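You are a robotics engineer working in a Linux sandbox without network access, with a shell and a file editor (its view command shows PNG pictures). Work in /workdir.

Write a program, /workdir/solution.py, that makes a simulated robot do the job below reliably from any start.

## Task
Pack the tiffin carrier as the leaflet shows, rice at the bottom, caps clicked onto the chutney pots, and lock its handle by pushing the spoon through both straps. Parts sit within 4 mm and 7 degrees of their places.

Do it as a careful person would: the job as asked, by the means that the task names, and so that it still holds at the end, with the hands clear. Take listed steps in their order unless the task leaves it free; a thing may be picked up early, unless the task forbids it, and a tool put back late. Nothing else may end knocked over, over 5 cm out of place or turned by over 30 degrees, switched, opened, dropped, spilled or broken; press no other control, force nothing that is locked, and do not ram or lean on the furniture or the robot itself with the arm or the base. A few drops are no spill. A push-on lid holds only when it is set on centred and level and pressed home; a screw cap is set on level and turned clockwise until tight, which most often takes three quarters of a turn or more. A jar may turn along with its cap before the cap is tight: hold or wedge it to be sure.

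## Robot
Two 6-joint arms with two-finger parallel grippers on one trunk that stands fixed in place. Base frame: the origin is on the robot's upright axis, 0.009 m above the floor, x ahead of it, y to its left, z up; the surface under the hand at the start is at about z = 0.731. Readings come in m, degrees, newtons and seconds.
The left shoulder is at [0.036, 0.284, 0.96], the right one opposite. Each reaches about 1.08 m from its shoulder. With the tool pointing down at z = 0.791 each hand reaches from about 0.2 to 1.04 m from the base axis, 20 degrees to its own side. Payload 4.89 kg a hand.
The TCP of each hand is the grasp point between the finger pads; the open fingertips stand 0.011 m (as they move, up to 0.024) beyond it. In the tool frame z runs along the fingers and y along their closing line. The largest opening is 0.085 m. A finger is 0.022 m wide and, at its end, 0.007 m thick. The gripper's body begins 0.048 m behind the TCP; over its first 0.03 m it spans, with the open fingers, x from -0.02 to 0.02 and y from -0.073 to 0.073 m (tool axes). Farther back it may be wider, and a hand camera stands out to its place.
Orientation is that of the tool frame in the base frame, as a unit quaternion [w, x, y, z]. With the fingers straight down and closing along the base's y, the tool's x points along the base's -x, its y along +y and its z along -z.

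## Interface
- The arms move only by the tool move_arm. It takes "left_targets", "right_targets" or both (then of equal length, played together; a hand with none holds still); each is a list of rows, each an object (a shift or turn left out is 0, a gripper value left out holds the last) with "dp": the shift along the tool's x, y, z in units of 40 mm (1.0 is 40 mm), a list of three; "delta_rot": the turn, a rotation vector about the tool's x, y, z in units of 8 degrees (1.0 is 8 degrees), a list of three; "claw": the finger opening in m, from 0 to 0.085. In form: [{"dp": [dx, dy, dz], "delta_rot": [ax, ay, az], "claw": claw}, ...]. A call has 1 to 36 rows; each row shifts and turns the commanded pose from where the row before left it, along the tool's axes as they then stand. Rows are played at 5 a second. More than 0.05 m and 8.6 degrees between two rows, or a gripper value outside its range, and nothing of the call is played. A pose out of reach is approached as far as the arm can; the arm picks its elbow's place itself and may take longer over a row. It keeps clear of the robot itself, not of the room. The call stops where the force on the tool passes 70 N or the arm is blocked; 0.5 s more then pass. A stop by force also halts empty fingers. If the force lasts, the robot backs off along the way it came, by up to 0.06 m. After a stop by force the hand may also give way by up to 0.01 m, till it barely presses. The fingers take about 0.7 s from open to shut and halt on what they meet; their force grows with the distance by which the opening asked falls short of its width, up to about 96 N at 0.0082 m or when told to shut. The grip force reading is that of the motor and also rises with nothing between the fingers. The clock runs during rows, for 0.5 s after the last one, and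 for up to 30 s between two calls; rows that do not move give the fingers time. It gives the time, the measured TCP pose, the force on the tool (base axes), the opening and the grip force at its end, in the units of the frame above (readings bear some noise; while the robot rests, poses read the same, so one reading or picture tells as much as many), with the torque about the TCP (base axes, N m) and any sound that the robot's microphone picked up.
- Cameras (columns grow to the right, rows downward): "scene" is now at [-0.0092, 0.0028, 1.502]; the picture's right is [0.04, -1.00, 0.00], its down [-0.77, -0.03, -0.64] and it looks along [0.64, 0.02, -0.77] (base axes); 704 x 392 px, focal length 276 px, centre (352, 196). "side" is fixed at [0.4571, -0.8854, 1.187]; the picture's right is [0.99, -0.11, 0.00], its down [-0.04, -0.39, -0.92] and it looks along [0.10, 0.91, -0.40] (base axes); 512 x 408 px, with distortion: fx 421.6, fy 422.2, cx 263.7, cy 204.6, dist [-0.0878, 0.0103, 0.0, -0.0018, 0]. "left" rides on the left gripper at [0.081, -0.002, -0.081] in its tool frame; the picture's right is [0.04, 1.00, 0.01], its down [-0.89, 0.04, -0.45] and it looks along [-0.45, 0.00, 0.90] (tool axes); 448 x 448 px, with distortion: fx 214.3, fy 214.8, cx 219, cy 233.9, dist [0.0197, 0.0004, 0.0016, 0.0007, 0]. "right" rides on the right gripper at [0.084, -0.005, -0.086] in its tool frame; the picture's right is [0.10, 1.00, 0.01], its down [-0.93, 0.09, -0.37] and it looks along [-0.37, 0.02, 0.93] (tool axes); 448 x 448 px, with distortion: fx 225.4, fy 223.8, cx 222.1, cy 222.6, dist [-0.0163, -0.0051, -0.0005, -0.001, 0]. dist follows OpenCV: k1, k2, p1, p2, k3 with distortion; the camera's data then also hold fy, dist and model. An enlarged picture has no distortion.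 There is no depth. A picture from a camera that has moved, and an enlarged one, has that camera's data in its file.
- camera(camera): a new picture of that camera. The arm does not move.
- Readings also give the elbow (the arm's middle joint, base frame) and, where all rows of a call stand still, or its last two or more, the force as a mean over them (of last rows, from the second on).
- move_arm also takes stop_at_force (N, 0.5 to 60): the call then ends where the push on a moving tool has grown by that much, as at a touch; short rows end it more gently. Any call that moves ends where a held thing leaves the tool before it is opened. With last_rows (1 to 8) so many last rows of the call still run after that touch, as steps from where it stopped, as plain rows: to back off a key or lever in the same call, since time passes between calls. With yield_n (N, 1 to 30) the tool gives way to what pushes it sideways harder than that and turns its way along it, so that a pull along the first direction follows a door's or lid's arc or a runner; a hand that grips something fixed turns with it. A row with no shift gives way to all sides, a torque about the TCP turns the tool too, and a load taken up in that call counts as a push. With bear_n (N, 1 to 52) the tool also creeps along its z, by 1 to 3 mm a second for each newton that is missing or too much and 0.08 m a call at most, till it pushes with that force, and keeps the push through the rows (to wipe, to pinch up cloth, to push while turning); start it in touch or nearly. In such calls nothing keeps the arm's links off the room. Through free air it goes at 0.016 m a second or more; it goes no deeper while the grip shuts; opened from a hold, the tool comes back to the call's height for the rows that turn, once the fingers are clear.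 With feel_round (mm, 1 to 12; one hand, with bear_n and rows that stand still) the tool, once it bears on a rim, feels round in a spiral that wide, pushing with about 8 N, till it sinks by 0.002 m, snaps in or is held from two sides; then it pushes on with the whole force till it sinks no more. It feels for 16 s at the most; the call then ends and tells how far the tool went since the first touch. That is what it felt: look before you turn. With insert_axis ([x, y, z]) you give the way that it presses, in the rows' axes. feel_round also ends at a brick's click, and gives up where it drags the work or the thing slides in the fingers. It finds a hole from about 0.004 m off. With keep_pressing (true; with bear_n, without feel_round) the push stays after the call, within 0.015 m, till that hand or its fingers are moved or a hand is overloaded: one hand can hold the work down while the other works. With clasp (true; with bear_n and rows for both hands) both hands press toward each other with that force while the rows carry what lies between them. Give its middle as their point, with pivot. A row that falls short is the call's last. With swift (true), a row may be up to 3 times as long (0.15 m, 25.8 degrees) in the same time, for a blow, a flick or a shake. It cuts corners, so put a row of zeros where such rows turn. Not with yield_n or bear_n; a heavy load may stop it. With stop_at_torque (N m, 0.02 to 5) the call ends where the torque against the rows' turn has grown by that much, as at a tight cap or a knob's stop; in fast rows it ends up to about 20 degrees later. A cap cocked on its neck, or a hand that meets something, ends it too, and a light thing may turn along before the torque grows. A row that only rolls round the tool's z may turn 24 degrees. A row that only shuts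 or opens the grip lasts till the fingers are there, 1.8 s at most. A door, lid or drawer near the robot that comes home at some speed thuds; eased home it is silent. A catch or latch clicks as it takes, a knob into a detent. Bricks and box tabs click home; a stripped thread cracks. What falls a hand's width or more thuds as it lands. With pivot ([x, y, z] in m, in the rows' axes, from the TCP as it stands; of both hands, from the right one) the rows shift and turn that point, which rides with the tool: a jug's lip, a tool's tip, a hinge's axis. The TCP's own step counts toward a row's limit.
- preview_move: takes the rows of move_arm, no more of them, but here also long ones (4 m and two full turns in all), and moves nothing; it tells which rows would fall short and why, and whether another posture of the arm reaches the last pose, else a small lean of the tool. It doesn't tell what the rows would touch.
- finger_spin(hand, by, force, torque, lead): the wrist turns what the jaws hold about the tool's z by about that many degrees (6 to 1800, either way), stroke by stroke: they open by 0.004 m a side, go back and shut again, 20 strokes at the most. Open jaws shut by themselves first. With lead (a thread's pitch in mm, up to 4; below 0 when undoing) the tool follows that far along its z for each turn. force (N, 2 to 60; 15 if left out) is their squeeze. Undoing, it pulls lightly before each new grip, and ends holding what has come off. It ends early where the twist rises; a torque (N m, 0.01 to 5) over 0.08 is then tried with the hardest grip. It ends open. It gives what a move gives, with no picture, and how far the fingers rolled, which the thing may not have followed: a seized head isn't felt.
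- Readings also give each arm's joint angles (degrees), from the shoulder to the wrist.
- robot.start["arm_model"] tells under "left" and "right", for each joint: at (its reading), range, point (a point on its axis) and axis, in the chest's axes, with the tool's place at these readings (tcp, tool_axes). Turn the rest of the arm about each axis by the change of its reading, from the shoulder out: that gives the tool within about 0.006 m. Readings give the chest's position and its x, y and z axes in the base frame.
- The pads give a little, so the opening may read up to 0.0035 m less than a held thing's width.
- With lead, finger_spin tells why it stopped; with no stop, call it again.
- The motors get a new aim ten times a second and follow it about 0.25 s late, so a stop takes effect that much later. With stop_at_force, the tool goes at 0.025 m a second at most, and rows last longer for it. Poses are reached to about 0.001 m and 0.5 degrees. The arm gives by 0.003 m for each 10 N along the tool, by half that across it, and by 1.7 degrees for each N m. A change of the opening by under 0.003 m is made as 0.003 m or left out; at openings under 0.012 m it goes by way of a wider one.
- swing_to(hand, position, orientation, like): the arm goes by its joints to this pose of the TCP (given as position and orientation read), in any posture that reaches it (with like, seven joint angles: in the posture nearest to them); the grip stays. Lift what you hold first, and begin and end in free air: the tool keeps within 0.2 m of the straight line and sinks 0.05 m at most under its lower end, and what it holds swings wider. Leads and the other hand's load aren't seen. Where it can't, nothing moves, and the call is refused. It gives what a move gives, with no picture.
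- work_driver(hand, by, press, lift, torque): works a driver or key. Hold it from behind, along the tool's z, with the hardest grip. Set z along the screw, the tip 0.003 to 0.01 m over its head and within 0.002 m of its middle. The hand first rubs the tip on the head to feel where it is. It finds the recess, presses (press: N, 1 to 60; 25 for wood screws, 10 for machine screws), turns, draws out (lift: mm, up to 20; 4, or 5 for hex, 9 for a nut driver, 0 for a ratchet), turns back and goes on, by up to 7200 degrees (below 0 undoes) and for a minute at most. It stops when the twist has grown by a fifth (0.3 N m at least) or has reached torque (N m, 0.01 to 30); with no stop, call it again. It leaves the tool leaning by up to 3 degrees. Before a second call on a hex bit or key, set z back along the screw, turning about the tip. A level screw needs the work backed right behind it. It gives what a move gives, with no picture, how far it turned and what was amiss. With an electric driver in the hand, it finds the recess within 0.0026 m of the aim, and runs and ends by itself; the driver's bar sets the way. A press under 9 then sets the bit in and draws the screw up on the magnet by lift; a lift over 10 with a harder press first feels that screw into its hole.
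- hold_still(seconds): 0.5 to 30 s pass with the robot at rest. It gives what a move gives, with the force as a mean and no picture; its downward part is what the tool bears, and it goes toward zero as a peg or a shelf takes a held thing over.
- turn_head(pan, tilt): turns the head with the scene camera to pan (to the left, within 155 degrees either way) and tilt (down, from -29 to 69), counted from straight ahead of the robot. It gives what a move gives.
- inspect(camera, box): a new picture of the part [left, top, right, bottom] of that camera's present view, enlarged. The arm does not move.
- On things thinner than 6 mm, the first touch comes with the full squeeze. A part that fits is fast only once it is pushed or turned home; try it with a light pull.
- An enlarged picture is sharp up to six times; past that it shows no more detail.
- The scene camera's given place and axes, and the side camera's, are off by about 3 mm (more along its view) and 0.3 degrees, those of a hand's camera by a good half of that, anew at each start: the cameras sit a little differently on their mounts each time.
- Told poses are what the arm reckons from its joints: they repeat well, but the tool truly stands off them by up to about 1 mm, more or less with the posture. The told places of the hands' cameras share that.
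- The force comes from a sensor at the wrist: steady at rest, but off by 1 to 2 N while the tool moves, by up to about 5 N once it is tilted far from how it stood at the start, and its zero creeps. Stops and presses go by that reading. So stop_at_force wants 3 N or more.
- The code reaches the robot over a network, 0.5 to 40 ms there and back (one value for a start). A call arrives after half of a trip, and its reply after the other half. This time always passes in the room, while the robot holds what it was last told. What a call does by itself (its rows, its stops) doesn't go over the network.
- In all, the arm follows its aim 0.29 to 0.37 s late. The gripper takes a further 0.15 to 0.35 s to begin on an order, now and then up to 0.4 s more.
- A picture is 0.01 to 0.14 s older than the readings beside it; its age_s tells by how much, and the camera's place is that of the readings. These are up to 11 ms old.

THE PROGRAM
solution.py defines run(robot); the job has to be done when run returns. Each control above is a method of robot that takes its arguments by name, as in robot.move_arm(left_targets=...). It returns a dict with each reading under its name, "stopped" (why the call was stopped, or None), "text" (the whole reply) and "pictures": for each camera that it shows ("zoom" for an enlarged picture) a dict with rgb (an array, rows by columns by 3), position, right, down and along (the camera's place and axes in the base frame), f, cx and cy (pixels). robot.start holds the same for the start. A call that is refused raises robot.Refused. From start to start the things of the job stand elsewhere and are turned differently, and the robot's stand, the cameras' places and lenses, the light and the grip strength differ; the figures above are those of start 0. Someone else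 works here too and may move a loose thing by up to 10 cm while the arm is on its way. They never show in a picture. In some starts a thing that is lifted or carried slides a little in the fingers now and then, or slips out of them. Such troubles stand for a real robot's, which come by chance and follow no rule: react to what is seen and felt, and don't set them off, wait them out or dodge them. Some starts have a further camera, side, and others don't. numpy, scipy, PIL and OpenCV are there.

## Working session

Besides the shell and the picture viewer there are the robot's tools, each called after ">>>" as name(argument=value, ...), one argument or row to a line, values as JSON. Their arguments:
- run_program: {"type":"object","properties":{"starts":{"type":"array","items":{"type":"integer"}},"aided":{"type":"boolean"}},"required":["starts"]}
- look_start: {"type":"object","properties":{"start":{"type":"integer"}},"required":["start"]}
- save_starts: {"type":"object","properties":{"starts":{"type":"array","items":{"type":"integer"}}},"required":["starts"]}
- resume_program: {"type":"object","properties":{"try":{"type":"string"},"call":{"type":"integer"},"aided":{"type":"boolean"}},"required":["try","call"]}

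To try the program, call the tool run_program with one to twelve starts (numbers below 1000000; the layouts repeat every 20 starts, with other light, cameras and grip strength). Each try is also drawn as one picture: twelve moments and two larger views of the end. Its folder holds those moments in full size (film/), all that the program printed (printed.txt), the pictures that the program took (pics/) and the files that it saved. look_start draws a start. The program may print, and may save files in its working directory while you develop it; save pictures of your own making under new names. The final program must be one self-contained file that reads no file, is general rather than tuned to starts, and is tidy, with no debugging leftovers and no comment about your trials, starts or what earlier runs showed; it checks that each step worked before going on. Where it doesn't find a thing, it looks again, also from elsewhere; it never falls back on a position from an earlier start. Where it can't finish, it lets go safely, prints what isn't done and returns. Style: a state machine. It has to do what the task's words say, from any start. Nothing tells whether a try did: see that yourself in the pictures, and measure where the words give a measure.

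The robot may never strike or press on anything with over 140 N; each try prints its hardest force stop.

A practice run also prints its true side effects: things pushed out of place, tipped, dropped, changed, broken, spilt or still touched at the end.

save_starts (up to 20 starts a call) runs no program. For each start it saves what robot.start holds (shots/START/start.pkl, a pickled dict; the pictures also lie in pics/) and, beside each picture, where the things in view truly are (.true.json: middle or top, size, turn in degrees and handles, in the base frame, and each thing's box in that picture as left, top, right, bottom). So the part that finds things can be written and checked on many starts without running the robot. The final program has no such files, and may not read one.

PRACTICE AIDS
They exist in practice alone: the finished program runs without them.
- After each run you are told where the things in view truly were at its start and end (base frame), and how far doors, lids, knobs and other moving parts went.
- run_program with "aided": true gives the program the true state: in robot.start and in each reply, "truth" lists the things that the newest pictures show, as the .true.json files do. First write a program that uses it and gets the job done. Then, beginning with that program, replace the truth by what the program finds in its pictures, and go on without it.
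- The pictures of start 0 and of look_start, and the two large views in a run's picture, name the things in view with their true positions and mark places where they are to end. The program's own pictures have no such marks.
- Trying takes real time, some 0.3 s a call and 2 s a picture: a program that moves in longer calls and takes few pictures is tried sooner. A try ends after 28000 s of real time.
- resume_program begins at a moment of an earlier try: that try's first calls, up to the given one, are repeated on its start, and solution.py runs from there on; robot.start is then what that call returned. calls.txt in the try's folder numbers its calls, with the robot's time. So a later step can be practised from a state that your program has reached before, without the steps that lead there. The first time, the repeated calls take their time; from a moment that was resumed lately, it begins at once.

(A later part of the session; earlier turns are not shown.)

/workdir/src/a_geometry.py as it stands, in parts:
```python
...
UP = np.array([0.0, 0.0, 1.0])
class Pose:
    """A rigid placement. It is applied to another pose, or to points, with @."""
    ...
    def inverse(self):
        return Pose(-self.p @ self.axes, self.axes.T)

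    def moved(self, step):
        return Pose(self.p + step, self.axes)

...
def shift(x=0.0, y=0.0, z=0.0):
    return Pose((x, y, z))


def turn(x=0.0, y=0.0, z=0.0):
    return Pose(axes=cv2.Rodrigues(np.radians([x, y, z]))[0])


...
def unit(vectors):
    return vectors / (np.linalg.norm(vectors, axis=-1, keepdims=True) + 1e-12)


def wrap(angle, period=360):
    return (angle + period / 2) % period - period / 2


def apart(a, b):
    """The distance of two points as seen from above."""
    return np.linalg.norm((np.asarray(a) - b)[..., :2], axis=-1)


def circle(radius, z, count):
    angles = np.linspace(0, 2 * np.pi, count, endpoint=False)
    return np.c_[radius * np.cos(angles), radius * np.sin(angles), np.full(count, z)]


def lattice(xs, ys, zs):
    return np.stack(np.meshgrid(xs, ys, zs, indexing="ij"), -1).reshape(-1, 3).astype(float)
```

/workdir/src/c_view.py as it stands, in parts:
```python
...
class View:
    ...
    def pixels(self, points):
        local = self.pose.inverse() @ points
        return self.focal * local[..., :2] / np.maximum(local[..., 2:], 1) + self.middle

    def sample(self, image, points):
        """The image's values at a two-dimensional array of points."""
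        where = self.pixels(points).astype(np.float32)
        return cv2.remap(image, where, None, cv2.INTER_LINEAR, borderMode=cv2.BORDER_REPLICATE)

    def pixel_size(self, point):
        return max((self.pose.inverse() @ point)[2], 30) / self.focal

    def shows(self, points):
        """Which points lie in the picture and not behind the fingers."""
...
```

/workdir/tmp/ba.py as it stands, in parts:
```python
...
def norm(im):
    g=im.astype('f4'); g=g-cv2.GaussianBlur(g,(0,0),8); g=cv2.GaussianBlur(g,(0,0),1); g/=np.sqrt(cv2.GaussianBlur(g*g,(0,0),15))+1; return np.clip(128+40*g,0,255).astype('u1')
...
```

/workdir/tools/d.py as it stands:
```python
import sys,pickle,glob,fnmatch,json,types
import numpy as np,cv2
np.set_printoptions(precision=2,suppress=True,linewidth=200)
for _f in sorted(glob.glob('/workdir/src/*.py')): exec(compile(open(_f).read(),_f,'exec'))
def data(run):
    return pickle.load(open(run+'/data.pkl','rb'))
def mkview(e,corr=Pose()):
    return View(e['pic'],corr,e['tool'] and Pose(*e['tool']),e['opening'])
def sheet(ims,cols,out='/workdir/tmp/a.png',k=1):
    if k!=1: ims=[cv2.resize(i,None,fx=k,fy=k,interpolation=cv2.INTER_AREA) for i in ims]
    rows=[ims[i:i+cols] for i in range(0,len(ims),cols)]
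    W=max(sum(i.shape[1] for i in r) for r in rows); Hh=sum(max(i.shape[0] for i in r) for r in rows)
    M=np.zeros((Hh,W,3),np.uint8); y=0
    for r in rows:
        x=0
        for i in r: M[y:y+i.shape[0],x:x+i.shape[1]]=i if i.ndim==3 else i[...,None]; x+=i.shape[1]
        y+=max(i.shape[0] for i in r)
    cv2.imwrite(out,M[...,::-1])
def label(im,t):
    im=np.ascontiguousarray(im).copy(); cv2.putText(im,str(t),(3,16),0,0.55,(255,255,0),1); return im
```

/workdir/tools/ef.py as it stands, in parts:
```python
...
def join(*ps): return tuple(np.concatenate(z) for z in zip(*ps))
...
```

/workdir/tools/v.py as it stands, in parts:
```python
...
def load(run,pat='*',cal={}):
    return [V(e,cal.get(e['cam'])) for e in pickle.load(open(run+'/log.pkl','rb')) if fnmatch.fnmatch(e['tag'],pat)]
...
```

View /workdir/tmp/a.png

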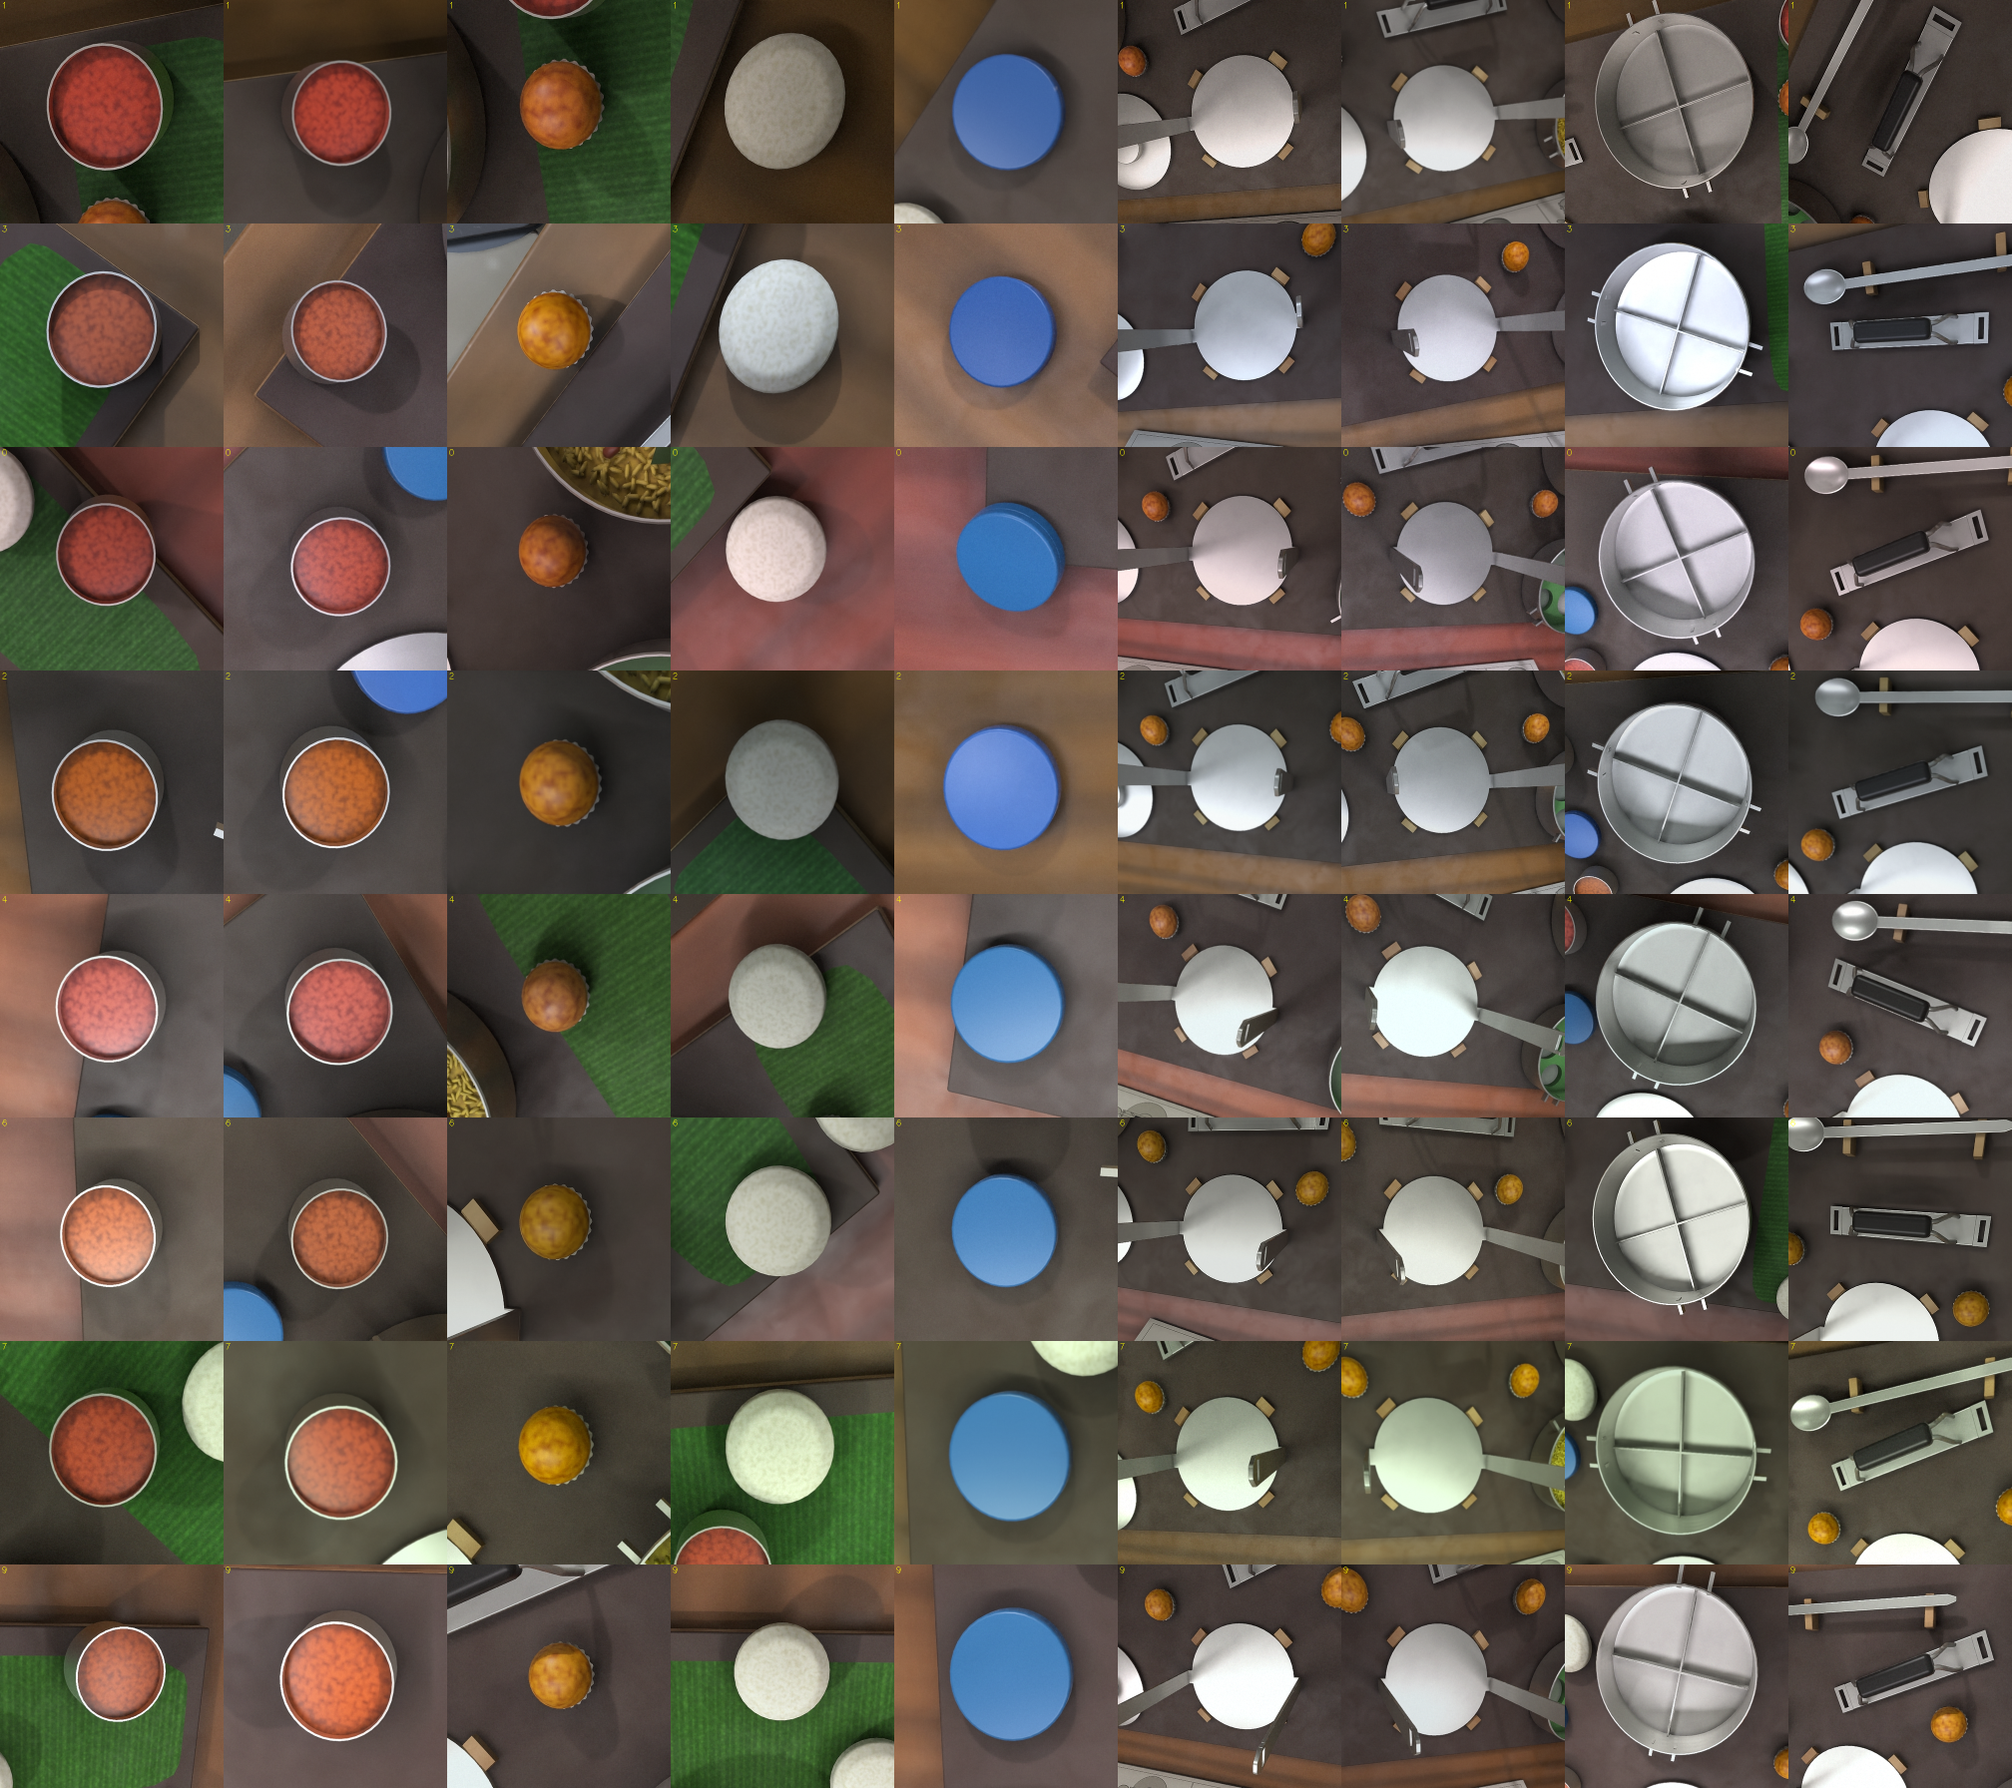

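```bash
cd /workdir; python3 - <<'E'
import sys; sys.path.insert(0,'tools')
from d import *
ims=[]
for r in ['runs/017_start%d'%i for i in (0,2,6,9)]:
    D,T=data(r)
    g=lattice(np.arange(1000,320,-1.3),np.arange(620,-620,-1.3),[760]).reshape(-1,954,3); M=np.zeros(g.shape,np.uint8)
    for e in D:
        if e['tag']=='scene':
            v=mkview(e); m=v.shows(g); M[m]=v.sample(v.rgb,g)[m]
    print([(round(mkview(e).focal),mkview(e).middle) for e in D if e['tag']=='scene'])
    ims.append(M)
sheet(ims,2)
E
```

```text
[(954, array([-73. ,  59.2])), (964, array([330.6,  70. ])), (973, array([731.7,  81.1])), (1165, array([-84.8, 317.8])), (1178, array([315.3, 327.6])), (1191, array([719.8, 339.8]))]
[(984, array([ -7. , 142.2])), (963, array([395.8, 119.6])), (945, array([796.5,  96.3])), (1183, array([ 19.7, 410.9])), (1166, array([420.4, 386.8])), (1147, array([820.2, 364.9]))]
[(960, array([-58. ,  57.2])), (961, array([346.1,  57. ])), (961, array([748.9,  60.6])), (1176, array([-57.7, 312.1])), (1183, array([344.9, 315. ])), (1177, array([745.7, 316.6]))]
[(959, array([-31.6,   8.4])), (952, array([369.2,  -0.5])), (943, array([770.7,  -9. ])), (1194, array([-22., 251.])), (1190, array([379.1, 243.4])), (1172, array([778. , 235.4]))]
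```

View /workdir/tmp/a.png

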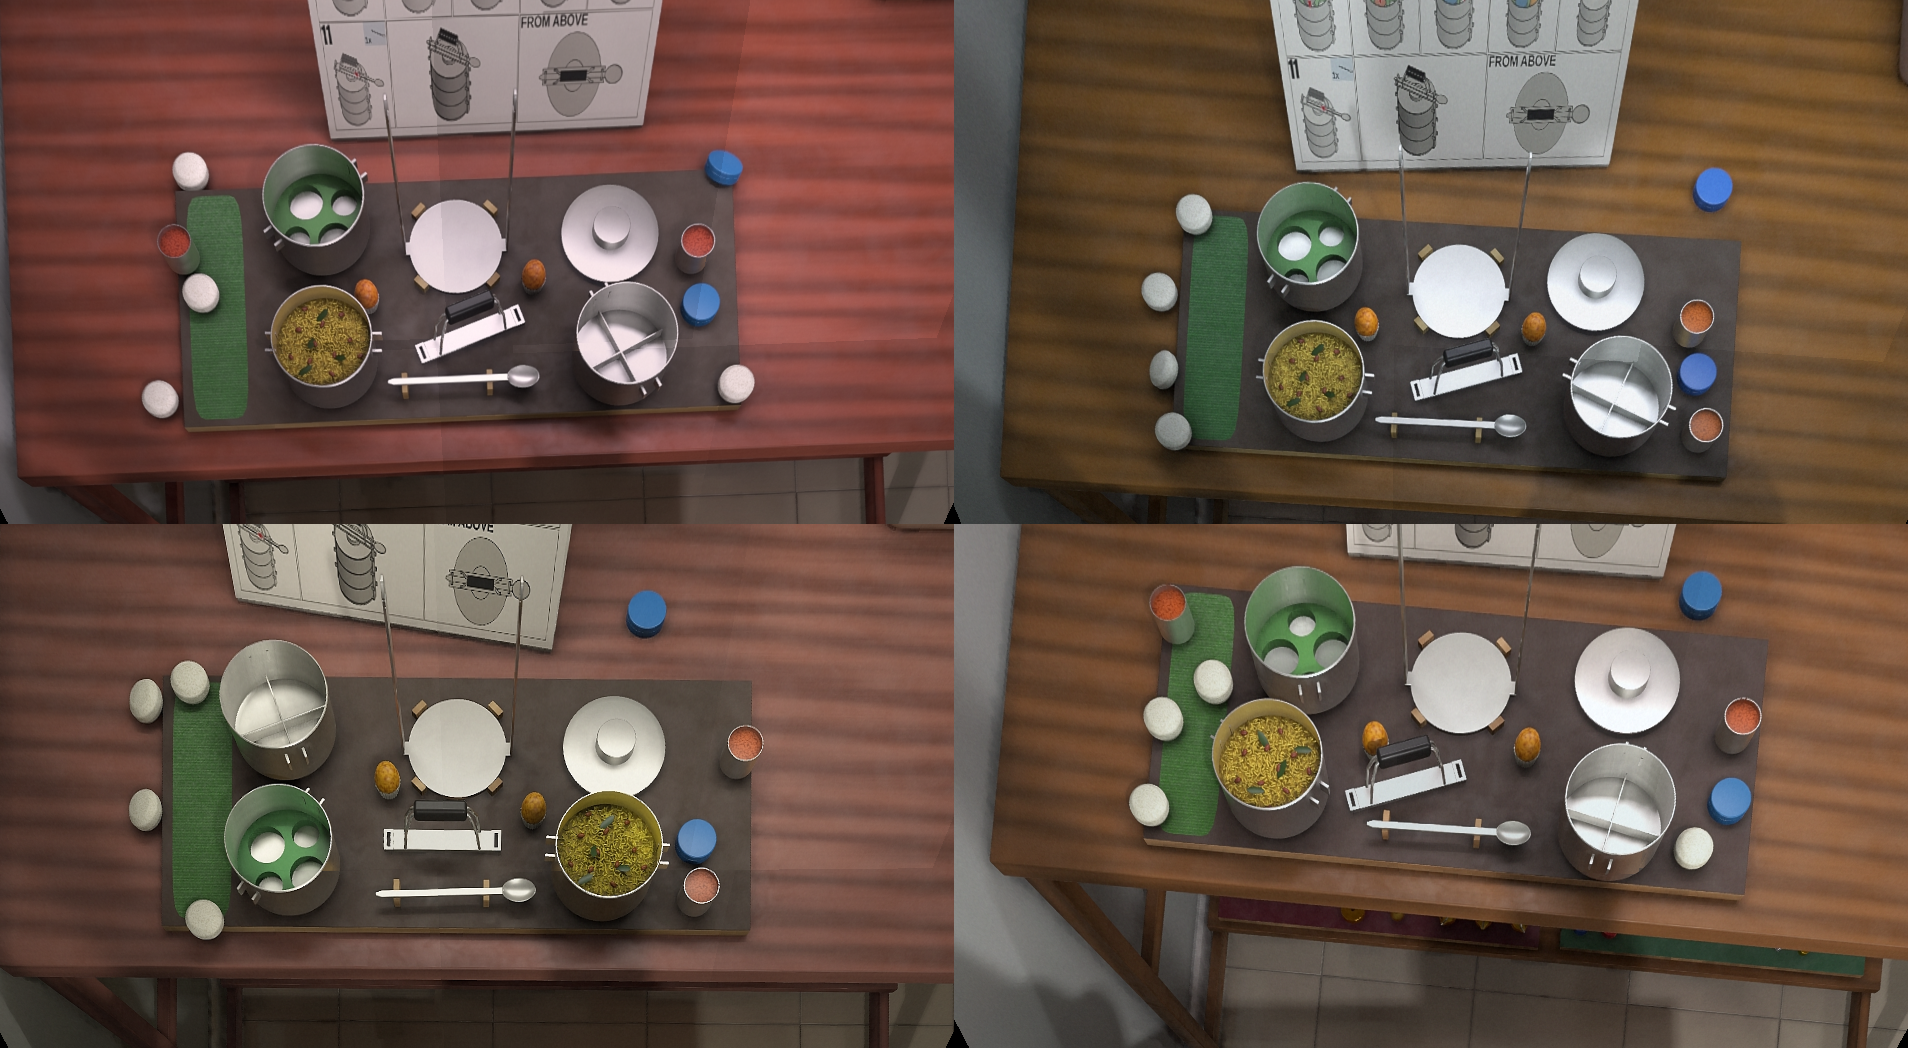

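```bash
cd /workdir; cat > src/d_parts.py <<'E'


# ------------------------------------------------------------------------------------------------------- parts

TIN_RADIUS, TIN_HEIGHT, TIN_WALL, TIN_FLOOR, TIN_PITCH = 63.45, 47.0, 1.25, 4.5, 43.0
FRAME_FLOOR, STRAP_AT, STRAP_TOP, SLOT_SILL = 3.3, 67.6, 172.6, 155.3
BOARD_HEIGHT = 11.3


@dataclass
class Outline:
    """Edge points and their tangents. Seen from the eye, the part's own colour lies left of a signed edge."""
    points: np.ndarray
    tangents: np.ndarray
    signed: np.ndarray

    def __add__(self, other):
        return Outline(np.r_[self.points, other.points], np.r_[self.tangents, other.tangents],
                       np.r_[self.signed, other.signed])

    def __getitem__(self, which):
        return Outline(self.points[which], self.tangents[which], self.signed[which])

    def placed(self, pose, scale=1.0):
        return Outline(pose @ (scale * self.points), self.tangents @ pose.axes.T, self.signed)

    def repeated(self, *angles):
        return sum((self.placed(turn(z=angle)) for angle in angles), self)

    def hole(self):
        return Outline(self.points, -self.tangents, self.signed)

    def unsigned(self):
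        return Outline(self.points, self.tangents, self.signed & False)


def trace(corners, spacing=2.0, closed=False):
    corners = np.array(corners, float)
    if closed:
        corners = np.r_[corners, corners[:1]]
    sides = np.diff(corners, axis=0)
    marks = np.r_[0, np.cumsum(np.linalg.norm(sides, axis=1))]
    count = int(marks[-1] / spacing) + 1
    along = (np.arange(count) + 0.5) * marks[-1] / count
    side = np.searchsorted(marks, along) - 1
    tangents = unit(sides[side])
    return Outline(corners[side] + tangents * (along - marks[side])[:, None], tangents, np.ones(count, bool))


def flat(corners, z, spacing=2.0, closed=False):
    return trace([(x, y, z) for x, y in corners], spacing, closed)


def ring(radius, z, spacing=2.0):
    return trace(circle(radius, z, 180), spacing, closed=True)


def silhouette(profile, eye):
    """The outline of a convex solid of revolution, given as (radius, height) pairs."""
    points = np.vstack([circle(radius, z, 60) for radius, z in profile])
    toward = unit(eye - points.mean(axis=0))
    right = unit(np.cross((0, 1, 0), toward))
    seen = (points - eye) @ np.c_[right, np.cross(toward, right)] / ((eye - points) @ toward)[:, None]
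    return trace(points[cv2.convexHull(np.float32(1000 * seen), returnPoints=False)[:, 0]], 1.5, closed=True)


def rim(radius, wall, z, spacing):
    return ring(radius, z, spacing) + ring(radius - wall, z, 2 * spacing).hole()


def tin_outline(eye):
    lug = flat([(65.5, -1.45), (74.3, -1.45), (74.3, 1.45), (65.5, 1.45)], TIN_HEIGHT - 9.8, 1.2)
    lugs = (lug.placed(shift(y=10.8)) + lug.placed(shift(y=-10.8))).repeated(180)
    rays = eye - lugs.points
    past_rim = apart(lugs.points + rays * 9.8 / rays[:, 2:], 0) > TIN_RADIUS + 1
    return rim(TIN_RADIUS, TIN_WALL, TIN_HEIGHT, 3) + lugs[past_rim]


def frame_outline(eye):
    disc = ring(61.6, FRAME_FLOOR, 3)
    return disc[np.abs(disc.points[:, 1]) > 10]


def idli_outline(eye):
    return silhouette(IDLI_PROFILE, eye)


IDLI_PROFILE = [(12, 0), (19, 3), (22.3, 7), (22.95, 10.5), (22.3, 14), (19, 18), (12, 20.5)]


def pot_outline(eye):
    return rim(21.5, 1.0, 27.0, 1.5)


def cap_outline(eye):
    return silhouette([(24.5, 0), (24.5, 9.8), (23.5, 11)], eye)


def laddu_outline(eye):
    return silhouette([(15.15 * np.cos(a), 16.7 + 15.15 * np.sin(a)) for a in np.linspace(-1.2, 1.2, 15)], eye)


def lid_outline(eye):
    return ring(63.4, 6.5, 3) + ring(23, 18).unsigned()


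def handle_outline(eye):
    end = flat([(20, -12.25), (73.6, -12.25), (73.6, 12.25), (20, 12.25)], 4.0)
    slot = flat([(65.35, -9), (69.85, -9), (69.85, 9), (65.35, 9)], 4.0, 1.2, closed=True).hole()
    return (end + slot).repeated(180)


def spoon_outline(eye):
    stem = flat([(-55, -4.25), (92, -4.25), (99, -2), (99, 2), (92, 4.25), (-55, 4.25)], 3.0)
    bowl = trace(circle(1, 3.0, 60) * (21, 14.5, 1) - (78, 0, 0), closed=True)
    return stem + bowl[bowl.points[:, 0] < -59]


PALE, WARM, BLUE = np.array([0.25, 0.3, 0.45]), np.array([0.6, 0.1, -0.7]), np.array([-0.6, 0.0, 0.6])


@dataclass(eq=False)
class Kind:
    """What the parts of one sort have in common."""
    name: str
    outline: callable
    radius: float
    height: float
    level: float
    tint: np.ndarray = field(default_factory=lambda: PALE)
    period: int = 0

    def seen(self, pose, scale, eye):
        return self.outline(pose.inverse() @ eye / scale).placed(pose, scale)


RICE_TIN = Kind("rice tin", tin_outline, 74, 47, 47)
QUARTERED_TIN = Kind("quartered tin", tin_outline, 74, 47, 47)
GREEN_TIN = Kind("green tin", tin_outline, 74, 47, 47)
FRAME = Kind("frame", frame_outline, 72, 172, 3.3)
IDLI = Kind("idli", idli_outline, 23, 21, 10.5)
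POT = Kind("pot", pot_outline, 21.5, 27, 27)
CAP = Kind("cap", cap_outline, 24.5, 11, 5.5, BLUE)
LADDU = Kind("laddu", laddu_outline, 16, 32, 16.7, WARM)
LID = Kind("lid", lid_outline, 63.4, 18, 6.5)
HANDLE = Kind("handle", handle_outline, 75, 55, 4, period=180)
SPOON = Kind("spoon", spoon_outline, 99, 6, 3, period=360)
E
cat > src/e_sight.py <<'E'


# --------------------------------------------------------------------------------------- finding and measuring

@dataclass
class Fit:
    """A part's pose and size, and the share of its visible outline that lies on edges in the pictures."""
    pose: Pose
    scale: float
    quality: float
    correction: Pose


def nearest_edges(view, outline, tint, reach):
    """For each outline point: the direction across the edge, the way to the best edge, and that edge's strength."""
    across = unit(np.cross(outline.tangents, view.pose.p - outline.points))
    step = view.pixel_size(outline.points.mean(axis=0))
    count = max(2, int(reach / step) + 1)
    offsets = np.arange(-count - 2, count + 3)
    line = outline.points[:, None] + across[:, None] * (offsets * step)[:, None]
    profile = sum(view.sample(view.tones, line + outline.tangents[:, None] * step * k) for k in (-1.5, 0, 1.5)) / 3
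    fall = (profile[:, :-2] - profile[:, 2:]) / 2
    strength = np.where(outline.signed[:, None], fall @ tint, np.sqrt((fall ** 2).mean(axis=2)))
    before, here, after = strength[:, :-2], strength[:, 1:-1], strength[:, 2:]
    merit = np.where((here >= before) & (here > after), here, 0) * np.exp(-0.5 * (offsets[2:-2] / count) ** 2)
    best = np.arange(len(merit)), merit.argmax(axis=1)
    fraction = 0.5 * (after - before)[best] / np.maximum((2 * here - before - after)[best], 1e-6)
    return across, (offsets[2:-2][best[1]] + np.clip(fraction, -0.5, 0.5)) * step, here[best] * (merit[best] > 0)


def fit(kind, views, guess, scale, slack, reaches=(3, 2, 1, 0.6), pivot=None):
    """Lays a part's outline onto the edges in the views.

    The slack says how far each unknown may be off: shift and turn in the pivot's axes, then, where given, the
    scale, and shift and turn of the camera on its mount.
    """
    pivot = pivot or guess
    slack = np.r_[slack, np.zeros(13 - len(slack))]
    found, gone = Fit(guess, scale, 0.0, Pose()), np.zeros(13)
    for reach in reaches:
        middle = (found.pose @ guess.inverse() @ pivot).p
        slopes, errors, strengths = [], [], []
        for view in views:
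            outline = kind.seen(found.pose, found.scale, view.pose.p)
            outline = outline[view.shows(outline.points)]
            if len(outline.points) < 8:
                continue
            across, error, strength = nearest_edges(view, outline, kind.tint, reach)
            levers, rays = outline.points - middle, outline.points - view.pose.p
            slopes.append(np.c_[across @ pivot.axes, np.radians(np.cross(levers, across)) @ pivot.axes,
                                np.sum((outline.points - found.pose.p) * across, axis=1),
                                -across @ view.pose.axes, -np.radians(np.cross(rays, across)) @ view.pose.axes])
            errors.append(error)
            strengths.append(strength)
        if not slopes:
            return Fit(guess, scale, 0.0, Pose())
        slopes, errors = np.vstack(slopes) * slack, np.concatenate(errors)
        trust = np.clip(np.concatenate(strengths) / 4 - 0.25, 0, 1)
        change = np.zeros(13)
        for spread in np.geomspace(reach, max(reach / 4, 0.2), 8):
            weighted = slopes.T * 2 * trust / (1 + ((errors - slopes @ change) / spread) ** 2) ** 2
            change = np.linalg.solve(weighted @ slopes + np.eye(13), weighted @ errors - gone)
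        gone += change
        quality = np.mean((np.abs(errors - slopes @ change) < 0.5) & (trust > 0.1))
        change *= slack
        about = Pose(middle, pivot.axes)
        pose = about @ turn(*change[3:6]).moved(change[:3]) @ about.inverse() @ found.pose
        nudge = turn(*change[10:]).moved(change[7:10])
        for view in views:
            view.pose = view.pose @ nudge
        found = Fit(pose, found.scale * (1 + change[6]), quality, found.correction @ nudge)
    return found


def spot(kind, view, around, extent, scale, yaws=(0,), cell=1.5, most=1):
    """Slides a part's outline over the level plane round a pose; gives the best (score, pose) pairs."""
    margin = int(1.4 * kind.radius * scale / cell) + 3
    xs, ys = (cell * np.arange(-int(half / cell) - margin, int(half / cell) + margin + 1) for half in extent)
    middle = around.p + UP * kind.level * scale
    plane = (middle + lattice(xs, ys, 0)).reshape(len(xs), len(ys), 3)
    blur = 0.4 * cell / view.pixel_size(middle)
    plan = view.sample(cv2.GaussianBlur(view.tones @ np.float32(kind.tint), (0, 0), blur), plane)
    rise = np.array(np.gradient(cv2.GaussianBlur(plan, (0, 0), 0.7)))
    rise *= view.shows(plane) / np.sqrt(rise[0] ** 2 + rise[1] ** 2 + 16)
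    scores = []
    for yaw in yaws:
        outline = kind.seen(around @ turn(z=yaw), scale, view.pose.p)
        outline = outline[outline.signed]
        rays = outline.points - view.pose.p
        cells = np.rint((view.pose.p + rays * (middle - view.pose.p)[2] / rays[:, 2:] - middle)[:, :2] / cell)
        cells = tuple(np.clip(cells.astype(int) + margin, 0, 2 * margin).T)
        inward = unit(np.cross(outline.tangents, rays)[:, :2]) / len(rays)
        score = 0
        for axis in (0, 1):
            stencil = np.zeros((2 * margin + 1,) * 2, np.float32)
            np.add.at(stencil, cells, inward[:, axis])
            score = score + cv2.matchTemplate(rise[axis], stencil, cv2.TM_CCORR)
        scores.append(score)
    best, turned = np.max(scores, axis=0), np.argmax(scores, axis=0)
    peaks = np.argwhere(best == cv2.dilate(best, np.ones((int(20 / cell) | 1,) * 2)))
    peaks = peaks[np.argsort(-best[tuple(peaks.T)])[:most]]
    return [(float(best[i, j]), around.moved((xs[i + margin], ys[j + margin], 0)) @ turn(z=yaws[turned[i, j]]))
            for i, j in peaks]
E
cat >> tools/d.py <<'E'
def kind_of(name):
    for k,K in (('rice','RICE_TIN'),('quartered','QUARTERED_TIN'),('green','GREEN_TIN'),('frame','FRAME'),('idli','IDLI'),('chutney','POT'),('cap','CAP'),('laddu','LADDU'),('lid','LID'),('handle','HANDLE'),('spoon','SPOON')):
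        if k in name: return globals()[K]
def tpose(t): return turn(z=t.get('yaw',0)).moved(1000*np.array(t['centre'])-(0,0,500*t['size'][2]))
def draw(v,kind,pose,scale,k=1,col=(0,255,0),im=None):
    im=cv2.resize(v.rgb,None,fx=k,fy=k,interpolation=cv2.INTER_CUBIC) if im is None else im
    o=kind.seen(pose,scale,v.pose.p); vis=v.shows(o.points)
    for u,s in zip((v.pixels(o.points)+.5)*k-.5,vis):
        if abs(u).max()<5000: cv2.circle(im,(int(round(u[0])),int(round(u[1]))),1,col if s else (255,0,0),-1)
    return im
RUNS=sorted(glob.glob('/workdir/runs/01[67]_*'),key=lambda r:r[-1])
E
cat > tmp/t1.py <<'E'
import sys; sys.path.insert(0,'tools')
from d import *
cal={}
for r in RUNS:
    D,T=data(r)
    for cam in ('left','right'):
        es=[e for e in D if e['tag']=='cal' and e['cam']==cam]; vs=[mkview(e) for e in es]; t=es[0]['thing']; g=tpose(t)
        f=fit(RICE_TIN,vs,g,t['size'][0]/.1486,[8,8,8,0,0,5,.03,2,2,2,.2,.2,.2],(6,4,3,2,1,.6,.6))
        cal[r[-1],cam]=(f.correction.p,f.correction.axes,f.scale)
        print(r[-1],cam,len(vs),f.pose.p-g.p,round(wrap(f.pose.yaw-g.yaw),1),'s %.4f (%.3f) q %.2f'%(f.scale,[x for x in T if 'spoon' in x['name']][0]['size'][0]/.198,f.quality),'z %.1f'%f.pose.p[2],f.correction.p,f.correction.rotation)
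pickle.dump(cal,open('tmp/cal.pkl','wb'))
print({k:(v[:3]*1000,np.degrees(v[3:])) for k,v in pickle.load(open('tmp/cal0.pkl','rb')).items()})
E
time python3 tmp/t1.py
```

```text
0 left 7 [ 0.91  0.89 -0.86] -0.2 s 1.0070 (1.000) q 0.95 z 740.6 [3.12 1.55 3.02] [-0.12  0.06 -0.11]
0 right 7 [ 0.11 -0.18 -0.05] 0.1 s 1.0047 (1.000) q 0.88 z 741.4 [-1.95 -1.14 -0.28] [-0.03  0.1  -0.04]
1 left 7 [-0.26  0.08 -1.32] 0.3 s 1.0497 (1.045) q 0.86 z 757.2 [-1.28  0.95  1.62] [-0.11  0.18  0.09]
1 right 7 [-1.5  -0.32  0.24] 0.1 s 1.0475 (1.045) q 0.95 z 758.7 [-0.48 -1.58 -1.53] [-0.08 -0.02 -0.01]
2 left 7 [ 0.44  0.03 -0.08] 0.1 s 1.0033 (1.000) q 0.93 z 744.9 [0.52 0.79 0.33] [ 0.08 -0.16 -0.06]
2 right 7 [ 0.47 -0.06  0.03] 0.1 s 0.9958 (1.000) q 0.89 z 745.0 [ 1.17 -2.13 -4.73] [-0.14 -0.08  0.02]
3 left 7 [ 0.59 -0.38 -1.06] -0.1 s 1.0169 (1.015) q 0.97 z 749.4 [ 1.18  1.01 -1.2 ] [-0.05  0.11 -0.08]
3 right 7 [-0.62 -0.65 -1.05] -0.4 s 1.0198 (1.015) q 0.95 z 749.4 [-0.53 -0.67 -1.35] [-0.23  0.12 -0.09]
4 left 7 [ 0.45  0.24 -0.42] 0.4 s 1.0326 (1.030) q 0.98 z 752.6 [2.28 2.9  1.55] [ 0.13 -0.02  0.04]
4 right 7 [ 0.85  0.6  -0.29] 0.2 s 1.0336 (1.030) q 0.88 z 752.7 [-1.08 -0.02  1.15] [ 0.04 -0.04  0.06]
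6 left 7 [-0.02 -1.13 -1.48] -0.2 s 1.0359 (1.030) q 0.92 z 755.5 [-0.02  0.65  1.25] [-0.4   0.18  0.06]
6 right 7 [ 0.52  0.19 -0.32] 0.3 s 1.0287 (1.030) q 0.98 z 756.7 [-0.36 -0.6  -2.16] [ 0.08 -0.03  0.06]
7 left 7 [-0.04 -0.11 -0.16] -0.1 s 1.0756 (1.066) q 0.96 z 746.8 [1.01 0.36 3.07] [-0.1   0.06  0.08]
7 right 7 [ 0.88  0.12 -0.2 ] -0.0 s 1.0698 (1.066) q 0.87 z 746.8 [-1.24 -1.67 -0.45] [ 0.11 -0.15 -0.03]
9 left 7 [ 0.54  1.07 -0.15] -0.0 s 1.0700 (1.066) q 0.91 z 750.9 [-0.05  0.15 -1.2 ] [-0.1   0.02 -0.06]
9 right 7 [-0.87  0.25 -0.79] -0.2 s 1.0718 (1.066) q 0.91 z 750.2 [-1.58 -0.67 -0.19] [-0.1   0.03  0.02]
{'left': (array([2.94, 1.35, 4.32]), array([-0.09,  0.03, -0.11])), 'right': (array([-1.78, -1.12,  0.57]), array([-0.02,  0.03,  0.02]))}
real	0m3.250s
user	0m2.915s
sys	0m0.175s
```

```bash
cd /workdir; cat >> tools/d.py <<'E'
def things_of(D):
    out={}
    for e in D:
        for t in e['truth'] or []:
            if t['size'][0]<.25: out[t['name'],tuple(np.round(t['centre'],2))]=t
    return list(out.values())
CAL=pickle.load(open('/workdir/tmp/cal.pkl','rb'))
def cview(r,e): return mkview(e,Pose(*CAL[r[-1],e['cam']][:2]) if e['cam']!='scene' else Pose())
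E
cat > tmp/t2.py <<'E'
import sys; sys.path.insert(0,'tools')
from d import *
import time
rows=[]
def colour(kind,v,pose,s):
    pts=np.array([circle(kind.radius*k,kind.level,24) for k in (.15,.3,.45,.6,1.25)]); t=v.sample(v.tones,pose@(pts*s))
    a=t[:4].reshape(-1,3); m=a.mean(0); o=np.median(t[4],axis=0)
    return (m[0]-m[2])/m.mean(),(m[1]-(m[0]+m[2])/2)/m.mean(),m.mean()/o.mean(),a.mean(1).std()/m.mean()
t0=time.time()
for r in RUNS:
    D,_=data(r); T=things_of(D); s=CAL[r[-1],'left'][2]; z=tpose([t for t in T if 'rice' in t['name']][0]).p[2]
    for e in D:
        if e['tag'] not in('scene','sweep'): continue
        v=cview(r,e); h,w=v.rgb.shape[:2]; d=v.pose.axes@np.r_[(np.array([w/2,h/2 if w>h else h/3])-v.middle)/v.focal,1]; c=v.pose.p+d*(z-v.pose.p[2])/d[2]
        for K in (RICE_TIN,FRAME,LID,IDLI,POT,CAP,LADDU,HANDLE,SPOON):
            for sc,p in spot(K,v,Pose(c+(0,0,10*(K is SPOON))),(190,230),s,range(0,K.period or 1,4),2.5 if K.period else 1.5,most=6):
                near=[t for t in T if apart(tpose(t).p,p.p)<14]; ins=[t for t in T if apart(tpose(t).p,p.p)<t['size'][1]*500+15]
                rows.append((r[-1],e['tag'],K.name,sc,near[0]['name'] if near else ('in ' +ins[0]['name'] if ins else '-'),p.p,colour(K,v,p,s),str(near[0]['centre']) if near else ''))
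print(time.time()-t0)
pickle.dump(rows,open('tmp/rows.pkl','wb'))
E
python3 tmp/t2.py; cat > tmp/t3.py <<'E'
import sys; sys.path.insert(0,'tools')
from d import *
rows=pickle.load(open('tmp/rows.pkl','rb'))
best={}
for r in rows:
    k=(r[0],r[1],r[2],r[4],r[7] or str(np.round(r[5][:2]/25)))
    if k not in best or r[3]>best[k][3]: best[k]=r
from collections import defaultdict
G=defaultdict(list)
for r in best.values():
    if r[3]>.3: G[r[2],r[4]].append((r[3],)+r[6])
for k in sorted(G):
    a=np.array(G[k])
    if a[:,0].max()>.38: print('%-9s %-26s n=%3d'%(*k,len(a)),' '.join('%s %5.2f..%5.2f'%(n,x.min(),x.max()) for n,x in zip(('sc','warm','green','ratio','sd'),a.T)))
E
python3 tmp/t3.py
```

```text
44.511658906936646
cap       -                          n= 16 sc  0.30.. 0.44 warm -0.00.. 0.16 green -0.03.. 0.20 ratio  0.95.. 1.21 sd  0.01.. 0.08
cap       blue pot cap               n= 30 sc  0.62.. 0.97 warm -0.53..-0.26 green -0.05.. 0.03 ratio  1.04.. 1.54 sd  0.00.. 0.10
cap       in blue pot cap            n=  3 sc  0.47.. 0.95 warm -0.45..-0.42 green -0.05.. 0.03 ratio  1.16.. 1.23 sd  0.01.. 0.01
cap       in small idli              n=  2 sc  0.35.. 0.40 warm -0.00.. 0.03 green  0.01.. 0.02 ratio  1.49.. 1.61 sd  0.11.. 0.13
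cap       small idli                 n= 35 sc  0.30.. 0.74 warm -0.02.. 0.09 green -0.02.. 0.06 ratio  1.50.. 1.94 sd  0.00.. 0.05
frame     -                          n= 38 sc  0.30.. 0.95 warm -0.03.. 0.30 green -0.05.. 0.13 ratio  1.00.. 1.79 sd  0.01.. 0.34
frame     green lined tiffin tin     n= 14 sc  0.33.. 0.64 warm -0.02.. 0.06 green  0.05.. 0.13 ratio  1.06.. 1.62 sd  0.12.. 0.25
frame     in green lined tiffin tin  n=  5 sc  0.31.. 0.45 warm -0.02.. 0.04 green  0.06.. 0.14 ratio  1.17.. 1.50 sd  0.17.. 0.26
frame     in lemon rice tin          n= 11 sc  0.31.. 0.43 warm  0.36.. 0.55 green  0.08.. 0.25 ratio  1.05.. 1.30 sd  0.07.. 0.12
frame     in quartered tiffin tin    n= 21 sc  0.30.. 0.52 warm -0.03.. 0.06 green -0.02.. 0.06 ratio  1.15.. 1.75 sd  0.06.. 0.26
frame     lemon rice tin             n= 14 sc  0.30.. 0.54 warm  0.32.. 0.59 green  0.07.. 0.24 ratio  1.01.. 1.30 sd  0.07.. 0.14
frame     quartered tiffin tin       n= 16 sc  0.38.. 0.91 warm -0.05.. 0.07 green -0.03.. 0.06 ratio  1.33.. 1.78 sd  0.05.. 0.22
frame     tiffin lid                 n= 16 sc  0.76.. 0.96 warm -0.03.. 0.05 green -0.03.. 0.04 ratio  1.44.. 1.72 sd  0.02.. 0.10
handle    -                          n=253 sc  0.30.. 0.48 warm -0.01.. 0.38 green -0.13.. 0.19 ratio  0.82.. 1.38 sd  0.03.. 0.36
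handle    green lined tiffin tin     n=  8 sc  0.32.. 0.43 warm -0.02.. 0.04 green  0.05.. 0.15 ratio  1.19.. 1.56 sd  0.13.. 0.22
handle    in green lined tiffin tin  n= 24 sc  0.30.. 0.44 warm -0.06.. 0.16 green -0.01.. 0.13 ratio  0.92.. 1.41 sd  0.15.. 0.30
handle    in long locking spoon      n=  5 sc  0.37.. 0.42 warm  0.01.. 0.09 green -0.03.. 0.00 ratio  1.09.. 1.11 sd  0.21.. 0.33
handle    in quartered tiffin tin    n= 39 sc  0.31.. 0.51 warm -0.05.. 0.16 green -0.02.. 0.09 ratio  0.92.. 1.90 sd  0.05.. 0.36
handle    in tiffin carrier handle   n= 11 sc  0.34.. 0.49 warm  0.01.. 0.06 green -0.03.. 0.01 ratio  1.19.. 1.32 sd  0.27.. 0.38
handle    long locking spoon         n=  2 sc  0.41.. 0.45 warm  0.06.. 0.10 green -0.03..-0.01 ratio  1.07.. 1.08 sd  0.25.. 0.26
handle    tiffin carrier handle      n=  8 sc  0.78.. 0.87 warm -0.01.. 0.06 green -0.03.. 0.02 ratio  1.21.. 1.41 sd  0.29.. 0.35
idli      -                          n= 98 sc  0.35.. 0.75 warm -0.04.. 0.35 green -0.12.. 0.18 ratio  0.97.. 1.57 sd  0.00.. 0.23
idli      blue pot cap               n= 29 sc  0.45.. 0.97 warm -0.53..-0.26 green -0.05.. 0.03 ratio  1.10.. 1.52 sd  0.00.. 0.03
idli      chutney pot                n= 27 sc  0.45.. 0.96 warm  0.14.. 0.62 green -0.21.. 0.04 ratio  1.17.. 1.47 sd  0.01.. 0.17
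idli      green lined tiffin tin     n=  1 sc  0.45.. 0.45 warm  0.03.. 0.03 green  0.12.. 0.12 ratio  1.15.. 1.15 sd  0.06.. 0.06
idli      in blue pot cap            n=  2 sc  0.83.. 0.86 warm -0.45..-0.45 green  0.03.. 0.03 ratio  1.15.. 1.17 sd  0.00.. 0.00
idli      in chutney pot             n= 11 sc  0.50.. 0.95 warm  0.25.. 0.64 green -0.21..-0.04 ratio  1.13.. 1.35 sd  0.03.. 0.08
idli      in green lined tiffin tin  n= 40 sc  0.41.. 0.96 warm -0.03.. 0.11 green -0.03.. 0.17 ratio  1.04.. 1.91 sd  0.00.. 0.33
idli      in lemon rice tin          n= 32 sc  0.35.. 0.52 warm  0.15.. 0.60 green -0.01.. 0.26 ratio  0.96.. 1.17 sd  0.05.. 0.19
idli      in quartered tiffin tin    n= 51 sc  0.44.. 0.82 warm -0.05.. 0.10 green -0.02.. 0.07 ratio  1.07.. 1.54 sd  0.00.. 0.37
idli      in small idli              n=  3 sc  0.38.. 0.99 warm -0.01.. 0.08 green -0.02.. 0.05 ratio  1.41.. 1.85 sd  0.02.. 0.21
idli      in tiffin carrier handle   n=  3 sc  0.43.. 0.45 warm  0.02.. 0.04 green -0.01.. 0.02 ratio  1.79.. 1.92 sd  0.12.. 0.21
idli      in tiffin lid              n= 20 sc  0.36.. 0.53 warm -0.03.. 0.04 green -0.03.. 0.04 ratio  1.05.. 1.25 sd  0.00.. 0.03
idli      laddu                      n=  2 sc  0.39.. 0.46 warm  0.44.. 0.47 green -0.04..-0.02 ratio  1.15.. 1.16 sd  0.15.. 0.18
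idli      lemon rice tin             n=  1 sc  0.42.. 0.42 warm  0.37.. 0.37 green  0.10.. 0.10 ratio  0.98.. 0.98 sd  0.13.. 0.13
idli      small idli                 n= 62 sc  0.56.. 0.99 warm -0.02.. 0.09 green -0.02.. 0.07 ratio  1.52.. 2.04 sd  0.00.. 0.06
idli      tiffin lid                 n= 15 sc  0.47.. 0.81 warm -0.03.. 0.05 green -0.03.. 0.05 ratio  1.00.. 1.11 sd  0.01.. 0.05
laddu     -                          n= 69 sc  0.30.. 0.56 warm  0.07.. 0.58 green -0.13.. 0.07 ratio  0.92.. 1.29 sd  0.00.. 0.18
laddu     chutney pot                n= 30 sc  0.48.. 0.80 warm  0.25.. 0.64 green -0.21..-0.03 ratio  0.94.. 1.25 sd  0.01.. 0.04
laddu     in chutney pot             n=  2 sc  0.37.. 0.71 warm  0.44.. 0.54 green -0.11..-0.04 ratio  1.03.. 1.05 sd  0.02.. 0.07
laddu     in lemon rice tin          n=103 sc  0.31.. 0.58 warm  0.34.. 0.63 green  0.06.. 0.26 ratio  0.78.. 1.13 sd  0.03.. 0.15
laddu     in small idli              n=  5 sc  0.32.. 0.38 warm  0.28.. 0.40 green -0.06.. 0.02 ratio  0.95.. 1.05 sd  0.01.. 0.07
laddu     laddu                      n= 29 sc  0.60.. 0.98 warm  0.42.. 0.90 green -0.05.. 0.24 ratio  1.08.. 1.59 sd  0.06.. 0.14
lid       -                          n= 33 sc  0.30.. 0.88 warm -0.04.. 0.18 green -0.03.. 0.06 ratio  0.84.. 1.80 sd  0.02.. 0.34
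lid       green lined tiffin tin     n= 11 sc  0.31.. 0.55 warm -0.02.. 0.04 green  0.06.. 0.15 ratio  1.10.. 1.71 sd  0.12.. 0.24
lid       in green lined tiffin tin  n=  6 sc  0.30.. 0.43 warm -0.01.. 0.04 green  0.05.. 0.15 ratio  1.17.. 1.51 sd  0.13.. 0.26
lid       in lemon rice tin          n=  5 sc  0.38.. 0.50 warm  0.37.. 0.46 green  0.09.. 0.14 ratio  1.22.. 1.30 sd  0.09.. 0.10
lid       in quartered tiffin tin    n= 19 sc  0.30.. 0.60 warm -0.04.. 0.06 green -0.02.. 0.07 ratio  1.29.. 1.88 sd  0.05.. 0.21
lid       lemon rice tin             n= 14 sc  0.33.. 0.55 warm  0.35.. 0.59 green  0.08.. 0.25 ratio  1.02.. 1.33 sd  0.07.. 0.12
lid       quartered tiffin tin       n= 10 sc  0.32.. 0.79 warm -0.04.. 0.06 green -0.01.. 0.06 ratio  1.35.. 1.94 sd  0.05.. 0.18
lid       tiffin lid                 n= 16 sc  0.94.. 0.99 warm -0.03.. 0.05 green -0.03.. 0.04 ratio  1.44.. 1.70 sd  0.00.. 0.09
pot       blue pot cap               n= 16 sc  0.30.. 0.40 warm -0.53..-0.29 green -0.05.. 0.04 ratio  1.11.. 1.52 sd  0.00.. 0.03
pot       chutney pot                n= 29 sc  0.32.. 0.68 warm  0.23.. 0.62 green -0.21..-0.02 ratio  1.14.. 1.46 sd  0.01.. 0.06
pot       in blue pot cap            n= 13 sc  0.30.. 0.39 warm -0.51..-0.26 green -0.04.. 0.03 ratio  1.10.. 1.40 sd  0.00.. 0.02
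pot       small idli                 n= 35 sc  0.30.. 0.39 warm -0.02.. 0.09 green -0.02.. 0.07 ratio  1.53.. 2.05 sd  0.00.. 0.05
rice tin  green lined tiffin tin     n= 16 sc  0.38.. 0.51 warm -0.02.. 0.06 green  0.06.. 0.16 ratio  1.04.. 1.41 sd  0.16.. 0.31
rice tin  lemon rice tin             n= 16 sc  0.37.. 0.61 warm  0.35.. 0.59 green  0.09.. 0.25 ratio  1.03.. 1.27 sd  0.07.. 0.13
rice tin  quartered tiffin tin       n= 12 sc  0.31.. 0.46 warm -0.04.. 0.06 green -0.02.. 0.05 ratio  1.35.. 1.86 sd  0.08.. 0.21
spoon     -                          n=371 sc  0.31.. 0.77 warm -0.03.. 0.39 green -0.12.. 0.15 ratio  0.74.. 1.41 sd  0.03.. 0.32
spoon     in chutney pot             n=  2 sc  0.55.. 0.60 warm  0.20.. 0.31 green -0.03..-0.00 ratio  0.88.. 0.97 sd  0.11.. 0.14
spoon     in green lined tiffin tin  n= 12 sc  0.37.. 0.55 warm -0.01.. 0.23 green -0.00.. 0.09 ratio  0.91.. 1.16 sd  0.14.. 0.26
spoon     in lemon rice tin          n=  9 sc  0.39.. 0.56 warm  0.10.. 0.27 green -0.00.. 0.07 ratio  0.95.. 1.14 sd  0.13.. 0.28
spoon     in quartered tiffin tin    n= 10 sc  0.39.. 0.53 warm -0.01.. 0.04 green -0.02.. 0.05 ratio  1.06.. 1.53 sd  0.15.. 0.30
spoon     in small idli              n=  4 sc  0.42.. 0.50 warm  0.11.. 0.16 green  0.06.. 0.07 ratio  0.93.. 1.13 sd  0.19.. 0.23
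spoon     laddu                      n=  1 sc  0.41.. 0.41 warm  0.16.. 0.16 green  0.03.. 0.03 ratio  0.93.. 0.93 sd  0.19.. 0.19
spoon     long locking spoon         n=  8 sc  0.96.. 0.99 warm  0.03.. 0.10 green -0.03.. 0.03 ratio  1.11.. 1.22 sd  0.21.. 0.38
```

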